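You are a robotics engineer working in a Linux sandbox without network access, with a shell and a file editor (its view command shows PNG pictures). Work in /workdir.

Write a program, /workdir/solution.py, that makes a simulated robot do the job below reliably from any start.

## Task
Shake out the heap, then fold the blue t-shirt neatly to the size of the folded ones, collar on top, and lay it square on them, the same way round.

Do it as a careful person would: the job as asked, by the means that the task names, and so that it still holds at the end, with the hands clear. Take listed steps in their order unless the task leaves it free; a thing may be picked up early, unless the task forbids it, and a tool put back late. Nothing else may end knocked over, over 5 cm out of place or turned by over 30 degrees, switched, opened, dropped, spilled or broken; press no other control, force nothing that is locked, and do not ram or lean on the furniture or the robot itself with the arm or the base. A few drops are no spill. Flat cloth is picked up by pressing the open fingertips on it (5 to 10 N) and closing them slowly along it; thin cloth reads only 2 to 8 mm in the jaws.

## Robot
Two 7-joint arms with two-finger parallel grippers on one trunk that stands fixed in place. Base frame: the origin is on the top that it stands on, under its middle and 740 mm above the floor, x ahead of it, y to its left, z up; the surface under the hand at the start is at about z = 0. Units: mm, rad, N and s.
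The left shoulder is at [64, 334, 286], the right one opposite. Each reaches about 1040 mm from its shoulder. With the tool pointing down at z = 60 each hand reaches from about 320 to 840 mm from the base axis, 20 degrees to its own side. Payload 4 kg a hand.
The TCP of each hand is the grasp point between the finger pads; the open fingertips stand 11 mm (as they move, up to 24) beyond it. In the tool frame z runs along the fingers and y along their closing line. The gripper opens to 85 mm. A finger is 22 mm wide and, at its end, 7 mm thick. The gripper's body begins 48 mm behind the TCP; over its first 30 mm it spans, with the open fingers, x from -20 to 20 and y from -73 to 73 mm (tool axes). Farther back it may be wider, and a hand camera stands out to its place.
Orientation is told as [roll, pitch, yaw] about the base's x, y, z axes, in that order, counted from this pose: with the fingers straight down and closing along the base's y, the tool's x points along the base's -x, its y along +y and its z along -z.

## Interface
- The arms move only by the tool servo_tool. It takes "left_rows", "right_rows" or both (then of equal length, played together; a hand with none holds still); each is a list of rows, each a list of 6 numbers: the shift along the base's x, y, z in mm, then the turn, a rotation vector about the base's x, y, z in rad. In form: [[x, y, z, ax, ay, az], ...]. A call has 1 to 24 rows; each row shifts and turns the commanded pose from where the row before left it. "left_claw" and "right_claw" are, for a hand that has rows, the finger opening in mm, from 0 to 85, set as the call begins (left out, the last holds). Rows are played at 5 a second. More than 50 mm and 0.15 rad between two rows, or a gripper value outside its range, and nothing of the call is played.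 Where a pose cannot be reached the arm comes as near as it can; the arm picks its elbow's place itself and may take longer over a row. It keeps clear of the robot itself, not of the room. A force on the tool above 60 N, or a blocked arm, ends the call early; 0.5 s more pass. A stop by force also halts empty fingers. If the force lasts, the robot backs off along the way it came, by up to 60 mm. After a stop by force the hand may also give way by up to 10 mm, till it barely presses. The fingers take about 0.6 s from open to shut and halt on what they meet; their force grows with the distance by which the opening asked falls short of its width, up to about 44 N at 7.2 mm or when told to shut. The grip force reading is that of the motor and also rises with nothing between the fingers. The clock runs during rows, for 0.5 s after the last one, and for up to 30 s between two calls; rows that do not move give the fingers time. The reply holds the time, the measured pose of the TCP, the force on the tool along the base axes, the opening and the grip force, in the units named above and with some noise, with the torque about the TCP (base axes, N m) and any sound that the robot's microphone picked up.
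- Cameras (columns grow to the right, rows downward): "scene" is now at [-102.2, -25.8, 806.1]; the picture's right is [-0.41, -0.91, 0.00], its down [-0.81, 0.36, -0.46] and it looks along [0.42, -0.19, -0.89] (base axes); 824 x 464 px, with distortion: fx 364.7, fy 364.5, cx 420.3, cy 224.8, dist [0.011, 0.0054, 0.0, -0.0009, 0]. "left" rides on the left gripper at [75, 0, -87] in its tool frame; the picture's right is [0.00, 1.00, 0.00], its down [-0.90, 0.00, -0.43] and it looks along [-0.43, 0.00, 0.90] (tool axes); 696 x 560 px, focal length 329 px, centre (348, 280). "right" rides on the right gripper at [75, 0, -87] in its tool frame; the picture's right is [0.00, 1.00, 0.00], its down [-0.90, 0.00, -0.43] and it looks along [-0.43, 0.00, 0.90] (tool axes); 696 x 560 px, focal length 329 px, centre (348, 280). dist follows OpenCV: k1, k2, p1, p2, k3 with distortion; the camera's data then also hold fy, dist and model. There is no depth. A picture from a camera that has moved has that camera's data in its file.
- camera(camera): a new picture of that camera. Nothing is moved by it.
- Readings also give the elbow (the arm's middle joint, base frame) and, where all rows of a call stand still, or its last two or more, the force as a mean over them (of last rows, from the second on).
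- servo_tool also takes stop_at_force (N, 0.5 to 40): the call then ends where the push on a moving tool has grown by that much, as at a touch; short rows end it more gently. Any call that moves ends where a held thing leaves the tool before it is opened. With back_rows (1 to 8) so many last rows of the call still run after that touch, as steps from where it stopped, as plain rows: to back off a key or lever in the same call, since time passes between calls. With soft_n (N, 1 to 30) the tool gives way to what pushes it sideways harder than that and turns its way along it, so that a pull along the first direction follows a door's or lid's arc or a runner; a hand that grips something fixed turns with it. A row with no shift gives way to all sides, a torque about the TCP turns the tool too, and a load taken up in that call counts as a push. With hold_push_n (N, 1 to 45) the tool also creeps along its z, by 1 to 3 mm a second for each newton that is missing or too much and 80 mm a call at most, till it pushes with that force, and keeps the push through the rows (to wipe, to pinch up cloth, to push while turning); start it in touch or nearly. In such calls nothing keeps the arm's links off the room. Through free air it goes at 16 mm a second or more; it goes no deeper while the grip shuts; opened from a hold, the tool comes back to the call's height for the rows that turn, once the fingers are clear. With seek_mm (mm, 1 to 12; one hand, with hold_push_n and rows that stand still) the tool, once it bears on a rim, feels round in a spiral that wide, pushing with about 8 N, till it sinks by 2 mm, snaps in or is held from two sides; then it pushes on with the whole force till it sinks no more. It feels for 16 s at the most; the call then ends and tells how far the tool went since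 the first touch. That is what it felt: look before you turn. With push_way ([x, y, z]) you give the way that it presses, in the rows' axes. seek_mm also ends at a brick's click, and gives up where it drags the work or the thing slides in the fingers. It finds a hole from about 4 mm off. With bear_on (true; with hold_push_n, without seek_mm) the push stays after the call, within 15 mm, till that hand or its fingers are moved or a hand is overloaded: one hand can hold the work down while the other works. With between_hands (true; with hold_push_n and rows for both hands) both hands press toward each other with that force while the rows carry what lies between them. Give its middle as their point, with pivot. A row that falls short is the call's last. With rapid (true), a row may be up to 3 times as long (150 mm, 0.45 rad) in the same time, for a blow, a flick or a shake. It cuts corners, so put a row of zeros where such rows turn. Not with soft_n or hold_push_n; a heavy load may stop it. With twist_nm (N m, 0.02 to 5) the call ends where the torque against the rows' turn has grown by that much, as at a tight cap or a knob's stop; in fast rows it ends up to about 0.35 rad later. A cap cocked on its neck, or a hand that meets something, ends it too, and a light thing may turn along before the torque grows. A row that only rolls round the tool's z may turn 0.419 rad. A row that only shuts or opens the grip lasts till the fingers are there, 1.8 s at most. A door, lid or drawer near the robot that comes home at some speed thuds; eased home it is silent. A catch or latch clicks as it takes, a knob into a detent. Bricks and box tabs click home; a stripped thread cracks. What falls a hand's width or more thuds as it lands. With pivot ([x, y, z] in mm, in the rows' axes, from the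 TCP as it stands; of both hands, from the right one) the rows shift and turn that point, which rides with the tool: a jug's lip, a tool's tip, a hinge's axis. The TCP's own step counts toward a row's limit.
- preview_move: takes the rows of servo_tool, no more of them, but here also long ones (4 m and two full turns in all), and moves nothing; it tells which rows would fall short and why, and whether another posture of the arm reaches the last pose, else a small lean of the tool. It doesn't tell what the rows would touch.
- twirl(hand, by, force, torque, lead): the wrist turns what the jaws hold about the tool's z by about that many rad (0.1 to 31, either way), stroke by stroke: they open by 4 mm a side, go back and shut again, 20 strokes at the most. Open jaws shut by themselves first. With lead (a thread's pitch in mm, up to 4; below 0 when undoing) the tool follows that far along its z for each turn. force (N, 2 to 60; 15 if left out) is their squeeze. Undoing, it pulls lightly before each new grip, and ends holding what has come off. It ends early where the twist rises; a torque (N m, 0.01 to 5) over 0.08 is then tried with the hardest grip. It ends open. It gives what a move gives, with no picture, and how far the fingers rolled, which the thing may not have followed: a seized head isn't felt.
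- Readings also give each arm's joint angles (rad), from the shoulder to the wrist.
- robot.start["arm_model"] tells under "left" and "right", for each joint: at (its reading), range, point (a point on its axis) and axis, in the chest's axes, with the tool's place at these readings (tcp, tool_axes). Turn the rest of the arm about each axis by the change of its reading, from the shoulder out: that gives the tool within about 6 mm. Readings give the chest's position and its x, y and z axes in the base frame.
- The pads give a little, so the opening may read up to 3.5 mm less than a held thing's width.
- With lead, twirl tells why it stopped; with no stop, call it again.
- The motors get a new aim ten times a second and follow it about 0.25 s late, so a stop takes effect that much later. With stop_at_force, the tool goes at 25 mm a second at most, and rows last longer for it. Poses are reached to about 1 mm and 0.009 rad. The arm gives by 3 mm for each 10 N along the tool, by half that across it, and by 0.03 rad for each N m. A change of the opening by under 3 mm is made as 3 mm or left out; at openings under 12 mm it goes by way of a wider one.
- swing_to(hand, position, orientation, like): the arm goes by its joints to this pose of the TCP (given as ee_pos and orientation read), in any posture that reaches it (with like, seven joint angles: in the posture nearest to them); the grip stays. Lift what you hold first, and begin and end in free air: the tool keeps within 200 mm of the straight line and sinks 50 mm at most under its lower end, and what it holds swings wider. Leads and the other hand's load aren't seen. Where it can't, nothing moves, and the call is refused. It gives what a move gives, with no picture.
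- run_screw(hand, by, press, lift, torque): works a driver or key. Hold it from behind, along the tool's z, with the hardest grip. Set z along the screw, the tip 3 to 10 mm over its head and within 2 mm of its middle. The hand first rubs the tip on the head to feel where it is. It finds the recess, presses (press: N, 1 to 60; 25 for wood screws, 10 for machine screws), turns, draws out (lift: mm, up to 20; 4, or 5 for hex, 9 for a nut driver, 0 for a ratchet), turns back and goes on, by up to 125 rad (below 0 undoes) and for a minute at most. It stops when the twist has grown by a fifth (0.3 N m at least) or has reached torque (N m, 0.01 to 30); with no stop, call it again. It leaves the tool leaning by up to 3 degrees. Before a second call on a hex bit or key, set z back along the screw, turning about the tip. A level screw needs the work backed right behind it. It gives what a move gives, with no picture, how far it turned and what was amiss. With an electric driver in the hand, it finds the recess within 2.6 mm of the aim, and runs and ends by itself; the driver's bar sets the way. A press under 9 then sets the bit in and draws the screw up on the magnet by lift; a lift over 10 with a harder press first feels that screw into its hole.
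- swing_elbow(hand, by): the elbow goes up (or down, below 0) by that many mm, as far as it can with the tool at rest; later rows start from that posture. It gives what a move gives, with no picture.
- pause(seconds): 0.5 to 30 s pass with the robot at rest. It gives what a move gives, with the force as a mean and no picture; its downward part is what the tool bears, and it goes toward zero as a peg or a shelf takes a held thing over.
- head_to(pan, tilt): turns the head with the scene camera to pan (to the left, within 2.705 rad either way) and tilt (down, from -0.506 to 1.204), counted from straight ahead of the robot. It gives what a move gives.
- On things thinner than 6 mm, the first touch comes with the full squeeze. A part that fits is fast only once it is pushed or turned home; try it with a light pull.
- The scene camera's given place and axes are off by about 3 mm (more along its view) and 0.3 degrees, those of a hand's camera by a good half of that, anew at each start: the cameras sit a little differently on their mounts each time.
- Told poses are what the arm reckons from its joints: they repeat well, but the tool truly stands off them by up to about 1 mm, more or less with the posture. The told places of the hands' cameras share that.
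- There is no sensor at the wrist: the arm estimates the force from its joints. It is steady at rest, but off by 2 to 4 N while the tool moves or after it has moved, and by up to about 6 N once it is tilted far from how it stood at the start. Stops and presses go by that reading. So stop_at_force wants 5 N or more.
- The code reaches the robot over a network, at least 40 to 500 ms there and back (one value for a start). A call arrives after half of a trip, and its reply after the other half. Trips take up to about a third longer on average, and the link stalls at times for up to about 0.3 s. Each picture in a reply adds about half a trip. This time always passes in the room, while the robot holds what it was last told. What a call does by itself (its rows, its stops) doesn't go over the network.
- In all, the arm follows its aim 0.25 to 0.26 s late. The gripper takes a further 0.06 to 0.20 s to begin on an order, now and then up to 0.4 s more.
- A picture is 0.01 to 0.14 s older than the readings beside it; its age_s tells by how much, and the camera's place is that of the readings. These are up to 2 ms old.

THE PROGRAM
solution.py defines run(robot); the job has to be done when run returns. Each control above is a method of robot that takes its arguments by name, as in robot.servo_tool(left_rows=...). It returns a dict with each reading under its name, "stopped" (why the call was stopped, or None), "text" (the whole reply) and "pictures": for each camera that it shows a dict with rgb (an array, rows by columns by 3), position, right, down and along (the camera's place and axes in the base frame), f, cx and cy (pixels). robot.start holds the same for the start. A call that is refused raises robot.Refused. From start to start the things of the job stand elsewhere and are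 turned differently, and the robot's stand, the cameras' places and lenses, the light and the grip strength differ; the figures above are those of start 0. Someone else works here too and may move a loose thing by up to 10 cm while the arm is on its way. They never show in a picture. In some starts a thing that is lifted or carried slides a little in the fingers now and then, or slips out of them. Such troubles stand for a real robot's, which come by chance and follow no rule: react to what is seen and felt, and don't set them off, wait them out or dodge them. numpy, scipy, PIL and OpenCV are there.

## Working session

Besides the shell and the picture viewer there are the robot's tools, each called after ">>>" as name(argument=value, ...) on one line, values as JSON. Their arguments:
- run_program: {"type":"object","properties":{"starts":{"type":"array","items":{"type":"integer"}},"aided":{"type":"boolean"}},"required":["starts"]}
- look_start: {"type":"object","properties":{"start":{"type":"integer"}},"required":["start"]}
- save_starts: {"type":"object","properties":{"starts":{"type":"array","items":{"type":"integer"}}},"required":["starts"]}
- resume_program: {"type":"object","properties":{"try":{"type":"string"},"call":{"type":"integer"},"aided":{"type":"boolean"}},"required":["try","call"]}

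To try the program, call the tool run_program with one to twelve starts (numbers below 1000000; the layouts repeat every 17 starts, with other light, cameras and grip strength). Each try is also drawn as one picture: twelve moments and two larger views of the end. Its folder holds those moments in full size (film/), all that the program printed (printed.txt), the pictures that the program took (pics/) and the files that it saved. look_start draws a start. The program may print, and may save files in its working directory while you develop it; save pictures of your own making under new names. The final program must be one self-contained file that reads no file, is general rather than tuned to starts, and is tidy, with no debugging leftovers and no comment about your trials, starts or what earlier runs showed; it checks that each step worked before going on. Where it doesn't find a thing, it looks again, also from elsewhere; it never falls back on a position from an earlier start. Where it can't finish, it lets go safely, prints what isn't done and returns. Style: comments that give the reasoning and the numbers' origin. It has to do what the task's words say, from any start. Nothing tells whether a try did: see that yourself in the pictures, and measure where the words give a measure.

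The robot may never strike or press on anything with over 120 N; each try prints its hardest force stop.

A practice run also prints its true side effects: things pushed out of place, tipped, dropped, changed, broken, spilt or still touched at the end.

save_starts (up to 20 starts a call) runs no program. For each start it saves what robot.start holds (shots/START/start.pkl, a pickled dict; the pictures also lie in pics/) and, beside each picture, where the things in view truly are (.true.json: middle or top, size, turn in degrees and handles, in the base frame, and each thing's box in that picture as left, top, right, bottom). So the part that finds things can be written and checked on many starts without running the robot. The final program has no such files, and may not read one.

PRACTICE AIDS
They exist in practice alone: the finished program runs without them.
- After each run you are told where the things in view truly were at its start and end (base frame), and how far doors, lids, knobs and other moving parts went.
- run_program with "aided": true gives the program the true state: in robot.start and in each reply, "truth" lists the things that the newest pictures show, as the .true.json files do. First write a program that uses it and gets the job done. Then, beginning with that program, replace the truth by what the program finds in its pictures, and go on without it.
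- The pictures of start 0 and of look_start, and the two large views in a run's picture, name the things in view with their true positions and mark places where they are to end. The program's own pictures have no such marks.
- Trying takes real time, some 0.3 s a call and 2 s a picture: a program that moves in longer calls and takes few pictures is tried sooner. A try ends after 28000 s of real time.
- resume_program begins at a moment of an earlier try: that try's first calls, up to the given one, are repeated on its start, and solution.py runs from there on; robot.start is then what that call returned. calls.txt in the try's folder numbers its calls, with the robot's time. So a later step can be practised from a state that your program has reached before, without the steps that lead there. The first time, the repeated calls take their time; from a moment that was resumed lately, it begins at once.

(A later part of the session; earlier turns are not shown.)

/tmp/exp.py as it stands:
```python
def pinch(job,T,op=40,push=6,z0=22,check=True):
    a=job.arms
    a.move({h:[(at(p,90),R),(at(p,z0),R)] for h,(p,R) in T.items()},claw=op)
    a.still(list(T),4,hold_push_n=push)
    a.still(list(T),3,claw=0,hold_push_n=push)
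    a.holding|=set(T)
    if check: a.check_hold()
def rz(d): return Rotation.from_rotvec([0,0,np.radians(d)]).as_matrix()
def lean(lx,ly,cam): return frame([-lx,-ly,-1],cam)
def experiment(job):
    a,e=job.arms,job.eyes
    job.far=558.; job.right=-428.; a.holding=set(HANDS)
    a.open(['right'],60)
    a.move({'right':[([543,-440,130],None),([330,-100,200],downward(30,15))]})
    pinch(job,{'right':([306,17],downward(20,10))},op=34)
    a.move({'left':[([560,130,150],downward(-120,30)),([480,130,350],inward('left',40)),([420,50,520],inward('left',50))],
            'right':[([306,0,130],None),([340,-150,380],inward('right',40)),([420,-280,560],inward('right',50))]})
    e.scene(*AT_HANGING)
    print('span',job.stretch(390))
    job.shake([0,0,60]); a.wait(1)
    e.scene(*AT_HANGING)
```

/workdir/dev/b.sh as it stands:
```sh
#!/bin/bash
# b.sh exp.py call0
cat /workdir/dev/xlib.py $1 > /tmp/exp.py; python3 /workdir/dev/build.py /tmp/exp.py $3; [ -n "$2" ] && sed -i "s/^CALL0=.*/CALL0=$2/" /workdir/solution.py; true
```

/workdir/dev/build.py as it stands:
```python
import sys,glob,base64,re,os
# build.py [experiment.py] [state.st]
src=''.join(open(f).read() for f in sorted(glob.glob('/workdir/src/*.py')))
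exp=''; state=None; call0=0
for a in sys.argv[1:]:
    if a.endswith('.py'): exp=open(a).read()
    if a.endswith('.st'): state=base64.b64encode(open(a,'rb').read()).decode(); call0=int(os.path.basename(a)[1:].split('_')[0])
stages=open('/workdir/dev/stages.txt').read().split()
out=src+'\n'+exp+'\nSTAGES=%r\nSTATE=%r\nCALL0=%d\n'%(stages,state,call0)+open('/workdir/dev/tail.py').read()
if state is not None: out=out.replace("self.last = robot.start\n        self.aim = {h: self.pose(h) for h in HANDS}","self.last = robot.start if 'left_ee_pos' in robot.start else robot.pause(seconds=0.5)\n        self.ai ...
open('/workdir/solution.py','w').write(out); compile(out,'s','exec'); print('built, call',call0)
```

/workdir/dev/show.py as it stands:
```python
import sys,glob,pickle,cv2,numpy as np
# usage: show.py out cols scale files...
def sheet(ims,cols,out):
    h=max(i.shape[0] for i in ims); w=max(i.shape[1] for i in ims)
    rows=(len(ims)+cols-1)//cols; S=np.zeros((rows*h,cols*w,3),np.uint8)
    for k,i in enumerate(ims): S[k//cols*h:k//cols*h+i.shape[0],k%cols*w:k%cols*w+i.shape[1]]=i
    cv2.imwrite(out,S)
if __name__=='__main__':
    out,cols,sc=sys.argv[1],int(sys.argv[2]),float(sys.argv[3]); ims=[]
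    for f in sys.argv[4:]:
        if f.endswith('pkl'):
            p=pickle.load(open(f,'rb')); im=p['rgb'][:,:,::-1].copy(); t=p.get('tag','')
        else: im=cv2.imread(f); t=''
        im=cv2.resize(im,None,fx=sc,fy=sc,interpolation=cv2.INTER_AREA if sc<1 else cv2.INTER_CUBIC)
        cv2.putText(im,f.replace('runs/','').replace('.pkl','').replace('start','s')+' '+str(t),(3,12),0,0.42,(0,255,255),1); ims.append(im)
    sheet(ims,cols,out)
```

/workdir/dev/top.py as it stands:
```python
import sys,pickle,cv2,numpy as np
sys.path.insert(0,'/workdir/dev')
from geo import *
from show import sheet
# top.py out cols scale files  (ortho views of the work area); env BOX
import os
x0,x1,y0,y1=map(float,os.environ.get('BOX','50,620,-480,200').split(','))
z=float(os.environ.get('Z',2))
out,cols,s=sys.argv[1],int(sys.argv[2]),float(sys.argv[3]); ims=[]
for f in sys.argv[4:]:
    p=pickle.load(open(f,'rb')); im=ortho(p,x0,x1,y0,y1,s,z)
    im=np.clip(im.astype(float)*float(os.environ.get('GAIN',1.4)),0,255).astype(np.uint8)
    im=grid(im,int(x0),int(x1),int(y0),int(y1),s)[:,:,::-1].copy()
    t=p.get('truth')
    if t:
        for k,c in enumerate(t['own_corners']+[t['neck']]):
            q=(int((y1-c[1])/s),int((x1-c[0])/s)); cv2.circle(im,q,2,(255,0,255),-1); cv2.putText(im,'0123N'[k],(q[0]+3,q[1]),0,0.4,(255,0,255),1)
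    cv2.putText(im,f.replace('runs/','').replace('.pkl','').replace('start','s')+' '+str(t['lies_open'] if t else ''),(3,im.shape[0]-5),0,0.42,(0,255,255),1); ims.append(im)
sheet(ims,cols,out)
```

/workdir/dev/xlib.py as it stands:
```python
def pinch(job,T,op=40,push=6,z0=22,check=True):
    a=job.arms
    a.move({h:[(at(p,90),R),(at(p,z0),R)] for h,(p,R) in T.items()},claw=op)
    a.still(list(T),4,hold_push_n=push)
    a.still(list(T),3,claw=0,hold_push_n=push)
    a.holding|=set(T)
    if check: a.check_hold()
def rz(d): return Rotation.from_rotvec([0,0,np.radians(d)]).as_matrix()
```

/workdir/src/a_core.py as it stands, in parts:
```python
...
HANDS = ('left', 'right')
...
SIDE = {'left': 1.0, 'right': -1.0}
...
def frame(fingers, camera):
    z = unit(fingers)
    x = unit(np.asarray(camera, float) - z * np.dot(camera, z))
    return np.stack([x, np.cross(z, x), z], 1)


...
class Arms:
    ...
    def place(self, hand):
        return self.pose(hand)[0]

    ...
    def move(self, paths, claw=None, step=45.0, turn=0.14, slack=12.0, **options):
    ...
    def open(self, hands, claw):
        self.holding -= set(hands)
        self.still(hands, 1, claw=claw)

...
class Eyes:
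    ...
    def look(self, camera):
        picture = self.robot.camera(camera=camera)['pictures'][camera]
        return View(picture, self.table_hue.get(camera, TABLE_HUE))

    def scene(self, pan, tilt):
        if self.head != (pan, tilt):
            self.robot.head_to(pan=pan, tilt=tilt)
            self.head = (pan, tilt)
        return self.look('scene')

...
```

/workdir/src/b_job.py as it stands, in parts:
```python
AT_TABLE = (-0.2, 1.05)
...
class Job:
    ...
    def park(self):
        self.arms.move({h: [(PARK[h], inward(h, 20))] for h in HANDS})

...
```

```bash
cd /workdir; cut -c1-200 runs/017_start0/log.txt; python3 dev/show.py pics/a.png 2 1 runs/017_start0/p*.pkl
```

```text
#52 servo_tool t 109.7 real 381 {'right_claw': 60} 1 
      r [542.2, -374.5, 45.9] F [-2.03, -1.07, 0.03] op 60.1 0.0 [-0.9, 1.2, -0.8, 1.5, 0.0, 1.0, 2.0]
#53 servo_tool t 114.9 real 403 {} 13 
      r [330.0, -100.1, 199.1] F [0.6, -1.9, 0.9] op 60.1 0.1 [0.5, 0.1, -0.2, 2.2, 0.2, 0.6, -0.4]
#54 servo_tool t 116.9 real 412 {'right_claw': 34} 6 
      r [307.1, 18.6, 26.0] F [-0.3, -2.2, 13.1] op 34.3 1.8 [1.1, 0.7, 0.0, 2.1, 0.3, 0.3, -1.0]
#55 servo_tool t 118.5 real 419 {'hold_push_n': 6} 4 
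      r [305.8, 18.0, 26.2] F [0.87, -1.12, 7.79] op 34.3 0.4 [1.1, 0.7, 0.0, 2.1, 0.3, 0.3, -1.0]
#56 servo_tool t 124.7 real 447 {'hold_push_n': 6, 'right_claw': 0} 3 
      r [305.6, 17.4, 27.2] F [0.85, -2.58, 6.22] op 3.9 12.4 [1.1, 0.7, 0.1, 2.1, 0.3, 0.3, -1.0]
#57 servo_tool t 131.0 real 477 {} 21 
      l [420.2, 49.7, 520.5] F [2.8, 1.5, 0.3] op 3.5 15.2 [0.3, 0.1, 0.2, 1.4, -0.9, 1.5, 1.5]
      r [419.3, -281.4, 558.9] F [-2.1, -0.3, -0.9] op 3.9 11.4 [-0.6, 0.2, -0.1, 1.1, -0.8, 2.0, 1.7]
#58 head_to t 132.3 real 481 {'pan': -0.15, 'tilt': 0.65} 0 
#59 camera t None real 484 {'camera': 'scene'} 0 
      truth [[394.0, 115.0, 280.0], [420.0, 44.0, 514.0], [404.0, -291.0, 518.0], [438.0, -164.0, 56.0]] [423.0, -284.0, 282.0] 0.13 557.0
#60 servo_tool t 134.1 real 489 {} 3 
      l [420.3, 49.6, 520.2] F [2.77, 1.6, 0.27] op 3.5 14.8 [0.3, 0.1, 0.2, 1.4, -0.9, 1.5, 1.5]
      r [419.5, -281.2, 558.1] F [-2.0, -0.1, -0.47] op 3.9 11.7 [-0.6, 0.2, -0.1, 1.1, -0.9, 2.0, 1.7]
#61 servo_tool t 135.7 real 495 {} 4 
      l [420.1, 56.0, 519.0] F [3.0, 0.35, 0.51] op 3.5 14.9 [0.3, 0.1, 0.2, 1.4, -0.9, 1.5, 1.5]
      r [419.9, -286.8, 559.7] F [-2.17, -0.66, -1.06] op 3.9 11.3 [-0.6, 0.3, -0.2, 1.1, -0.8, 2.1, 1.7]
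stretch 345.2077200758987 0.3899714712921625
#62 servo_tool t 137.3 real 500 {} 4 
      l [420.7, 61.2, 518.7] F [2.6, -0.53, -0.13] op 3.5 14.8 [0.3, 0.1, 0.2, 1.4, -0.9, 1.6, 1.5]
      r [419.4, -293.3, 560.4] F [-1.56, -0.99, -1.21] op 3.9 11.3 [-0.7, 0.3, -0.3, 1.1, -0.8, 2.1, 1.7]
stretch 356.9465366129779 0.6362779271785132
#63 servo_tool t 138.9 real 506 {} 4 
      l [420.1, 67.6, 518.1] F [3.14, -0.17, 0.18] op 3.5 14.7 [0.2, 0.1, 0.2, 1.4, -0.9, 1.6, 1.5]
      r [420.1, -299.4, 560.6] F [-2.87, 1.14, 0.2] op 3.9 11.6 [-0.7, 0.3, -0.3, 1.1, -0.8, 2.1, 1.7]
stretch 369.45263566525006 1.4495221482234586
#64 servo_tool t 140.5 real 511 {} 4 
      l [420.6, 73.1, 517.2] F [2.25, -1.33, -0.49] op 3.5 15.0 [0.2, 0.1, 0.2, 1.4, -0.9, 1.6, 1.5]
      r [419.5, -304.8, 561.0] F [-1.76, 1.67, 0.13] op 3.9 11.6 [-0.8, 0.3, -0.4, 1.1, -0.8, 2.1, 1.7]
stretch 380.4314130037108 2.257031649108271
#65 servo_tool t 142.1 real 517 {} 4 
      l [420.6, 78.6, 516.6] F [1.58, -2.88, -0.16] op 3.5 14.7 [0.2, 0.1, 0.2, 1.4, -0.9, 1.6, 1.5]
      r [419.3, -310.3, 561.9] F [-0.62, 2.32, -1.08] op 3.9 12.3 [-0.8, 0.3, -0.5, 1.1, -0.8, 2.0, 1.7]
stretch 391.5315951491016 3.440854596943626
span 391.5315951491016
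#66 servo_tool t 144.5 real 526 {'rapid': True} 8 
      l [420.2, 78.9, 516.9] F [1.1, -2.0, -0.2] op 3.5 14.8 [0.2, 0.1, 0.2, 1.4, -0.9, 1.6, 1.5]
      r [418.8, -310.2, 562.3] F [-2.6, 1.1, -1.6] op 3.9 11.7 [-0.9, 0.3, -0.6, 1.1, -0.7, 2.0, 1.6]
#67 pause t 146.3 real 531 {'seconds': 1} 0 
#68 camera t None real 533 {'camera': 'scene'} 0 
      truth [[458.0, 121.0, 256.0], [419.0, 74.0, 511.0], [404.0, -320.0, 522.0], [440.0, -183.0, 76.0]] [425.0, -270.0, 291.0] 0.12 561.0
```

View /workdir/pics/a.png

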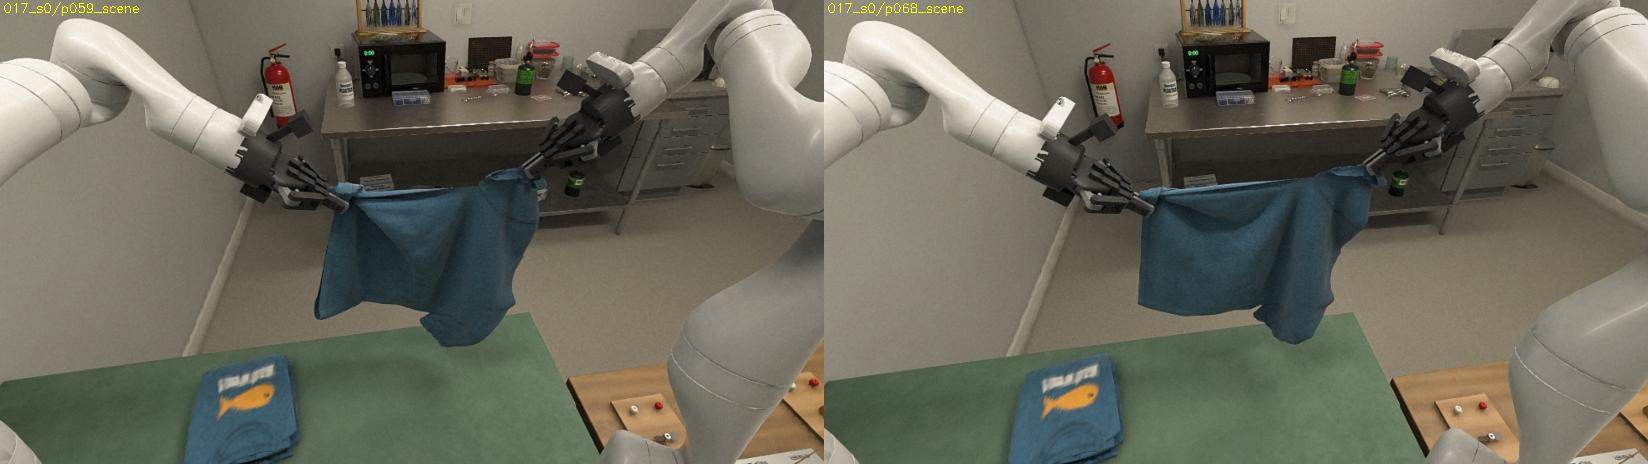

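```bash
cd /workdir; cat > dev/x5.py <<'E'
def lean(lx,ly,cam): return frame([-lx,-ly,-1],cam)
def experiment(job):
    a,e=job.arms,job.eyes
    job.far=558.; job.right=-428.; a.holding=set(HANDS)
    L=lambda lx,ly: lean(lx,ly,[0,-1,0]); R=lambda lx,ly: lean(lx,ly,[0,1,0])
    a.move({'left':[([230,60,470],L(0.2,0.9)),([250,60,330],L(0,0.7)),([585,55,35],L(-0.3,0.4))],
            'right':[([190,-305,530],R(0.5,-0.9)),([300,-305,390],R(0.3,-0.8)),([685,-300,35],R(-0.3,-0.4))]},slack=40)
    e.scene(*AT_TABLE); e.look('left'); e.look('right')
    a.move({'left':[([565,55,70],L(-0.2,0.4)),([525,55,70],L(0,0.4)),([495,55,38],L(0,0.4))],
            'right':[([620,-300,130],R(-0.2,-0.4)),([500,-300,140],R(0,-0.4)),([395,-300,40],R(0,-0.4))]},slack=40)
    a.open(HANDS,30)
    a.move({h:[(a.place(h)+[0,30*SIDE[h],100],None)] for h in HANDS})
    job.park()
    e.scene(*AT_TABLE)
E
dev/b.sh dev/x5.py 67
```

```text
built, call 0
```

>>> resume_program(try="runs/017_start0", call=67, aided=true)

```text
start 0: the program ran to its end; ended at 164 s after 10 calls; force stops 0; side effects: none; picture: runs/018_start0/film.png
truly, at the start (base frame, mm): blue t-shirt middle [231.0, -206.0, 36.0], its own corners (two of the hem, then the upper outer ends) [[226.0, -132.0, 1.0], [256.0, -178.0, 2.0], [241.0, -306.0, 1.0], [162.0, -161.0, 5.0]], the middle of its top edge [223.0, -239.0, 52.0], 17% lying open; white bead middle [245.0, -540.0, 23.0], turned 90.0 degrees; red bead middle [245.0, -600.0, 23.0], turned 90.0 degrees; lure propeller middle [183.0, -570.0, 26.0], turned 90.0 degrees; lure parts board middle [150.0, -570.0, 14.0], turned 90.0 degrees; striped lure body middle [57.0, -540.0, 36.0], turned 90.0 degrees
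truly, at the end (base frame, mm): blue t-shirt middle [441.0, -156.0, 7.0], its own corners (two of the hem, then the upper outer ends) [[373.0, 111.0, 2.0], [481.0, 54.0, 12.0], [380.0, -318.0, 7.0], [283.0, -229.0, 1.0]], the middle of its top edge [465.0, -360.0, 2.0], 59% lying open; folded blue t-shirt middle [379.0, 307.0, 31.0], turned 100.0 degrees; folded blue t-shirt middle [368.0, 295.0, 10.0], turned 98.0 degrees; white bead middle [245.0, -540.0, 23.0], turned 90.0 degrees; red bead middle [245.0, -600.0, 23.0], turned 90.0 degrees; lure propeller middle [183.0, -570.0, 26.0], turned 90.0 degrees
calls 77 t 163.9 real 347
```

```bash
cd /workdir; cut -c1-200 runs/018_start0/log.txt; BOX=50,750,-480,200 python3 dev/top.py pics/a.png 2 0.8 runs/018_start0/p*scene.pkl
```

```text
#68 servo_tool t 152.1 real 292 {} 22 
      l [584.7, 55.2, 33.8] F [3.4, -1.2, -0.2] op 3.5 15.0 [0.3, 0.8, -0.1, 1.8, -0.9, 0.3, 2.1]
      r [686.0, -300.8, 34.8] F [-1.3, 0.6, 1.6] op 3.5 11.2 [-0.6, 1.2, -1.0, 1.4, 0.8, 0.7, 1.2]
#69 head_to t 153.7 real 300 {'pan': -0.2, 'tilt': 1.05} 0 
#70 camera t None real 303 {'camera': 'scene'} 0 
      truth [[372.0, 111.0, 2.0], [587.0, 54.0, 25.0], [677.0, -326.0, 2.0], [283.0, -229.0, 1.0]] [468.0, -360.0, 2.0] 0.82 51.0
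#71 camera t None real 306 {'camera': 'left'} 0 
      truth [[372.0, 111.0, 2.0], [587.0, 54.0, 25.0], [677.0, -326.0, 2.0], [283.0, -229.0, 1.0]] [468.0, -360.0, 2.0] 0.82 51.0
#72 camera t None real 309 {'camera': 'right'} 0 
      truth [[372.0, 111.0, 2.0], [587.0, 54.0, 25.0], [677.0, -326.0, 2.0], [283.0, -229.0, 1.0]] [468.0, -360.0, 2.0] 0.82 51.0
#73 servo_tool t 158.0 real 328 {} 10 
      l [494.1, 55.6, 36.6] F [-0.4, -0.1, -0.6] op 3.5 15.1 [0.4, 0.8, 0.1, 1.8, -0.8, 0.6, 1.9]
      r [395.4, -300.8, 39.5] F [0.8, 0.6, 1.3] op 3.5 10.9 [-0.9, 0.9, -1.0, 2.2, 0.7, 0.5, 1.1]
#74 servo_tool t 159.4 real 336 {'left_claw': 30, 'right_claw': 30} 1 
      l [495.1, 56.2, 37.8] F [1.22, 1.01, 0.38] op 30.4 0.0 [0.4, 0.8, 0.1, 1.8, -0.8, 0.6, 1.9]
      r [395.8, -300.9, 39.6] F [0.53, -1.15, 1.04] op 29.6 0.0 [-0.9, 0.9, -1.0, 2.2, 0.7, 0.5, 1.1]
#75 servo_tool t 160.9 real 343 {} 3 
      l [494.8, 87.0, 137.1] F [2.8, 1.7, 0.6] op 30.4 0.1 [0.4, 0.6, 0.2, 1.8, -0.7, 0.8, 1.8]
      r [396.7, -332.3, 139.0] F [-0.4, -0.4, 0.6] op 29.6 0.1 [-1.1, 0.8, -1.3, 2.1, 0.5, 0.9, 1.2]
#76 servo_tool t 163.9 real 345 {} 7 
      l [470.3, 330.0, 329.7] F [2.4, 0.9, 1.3] op 30.4 0.2 [0.0, 0.3, 0.4, 1.5, -0.4, 1.5, 2.0]
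      r [470.8, -501.0, 329.4] F [-0.9, -1.2, -0.1] op 29.6 0.0 [-1.2, 0.8, -1.4, 1.2, 0.4, 1.7, 1.5]
#77 camera t None real 347 {'camera': 'scene'} 0 
      truth [[373.0, 111.0, 2.0], [481.0, 54.0, 12.0], [380.0, -318.0, 7.0], [283.0, -229.0, 1.0]] [465.0, -360.0, 2.0] 0.59 38.0
```

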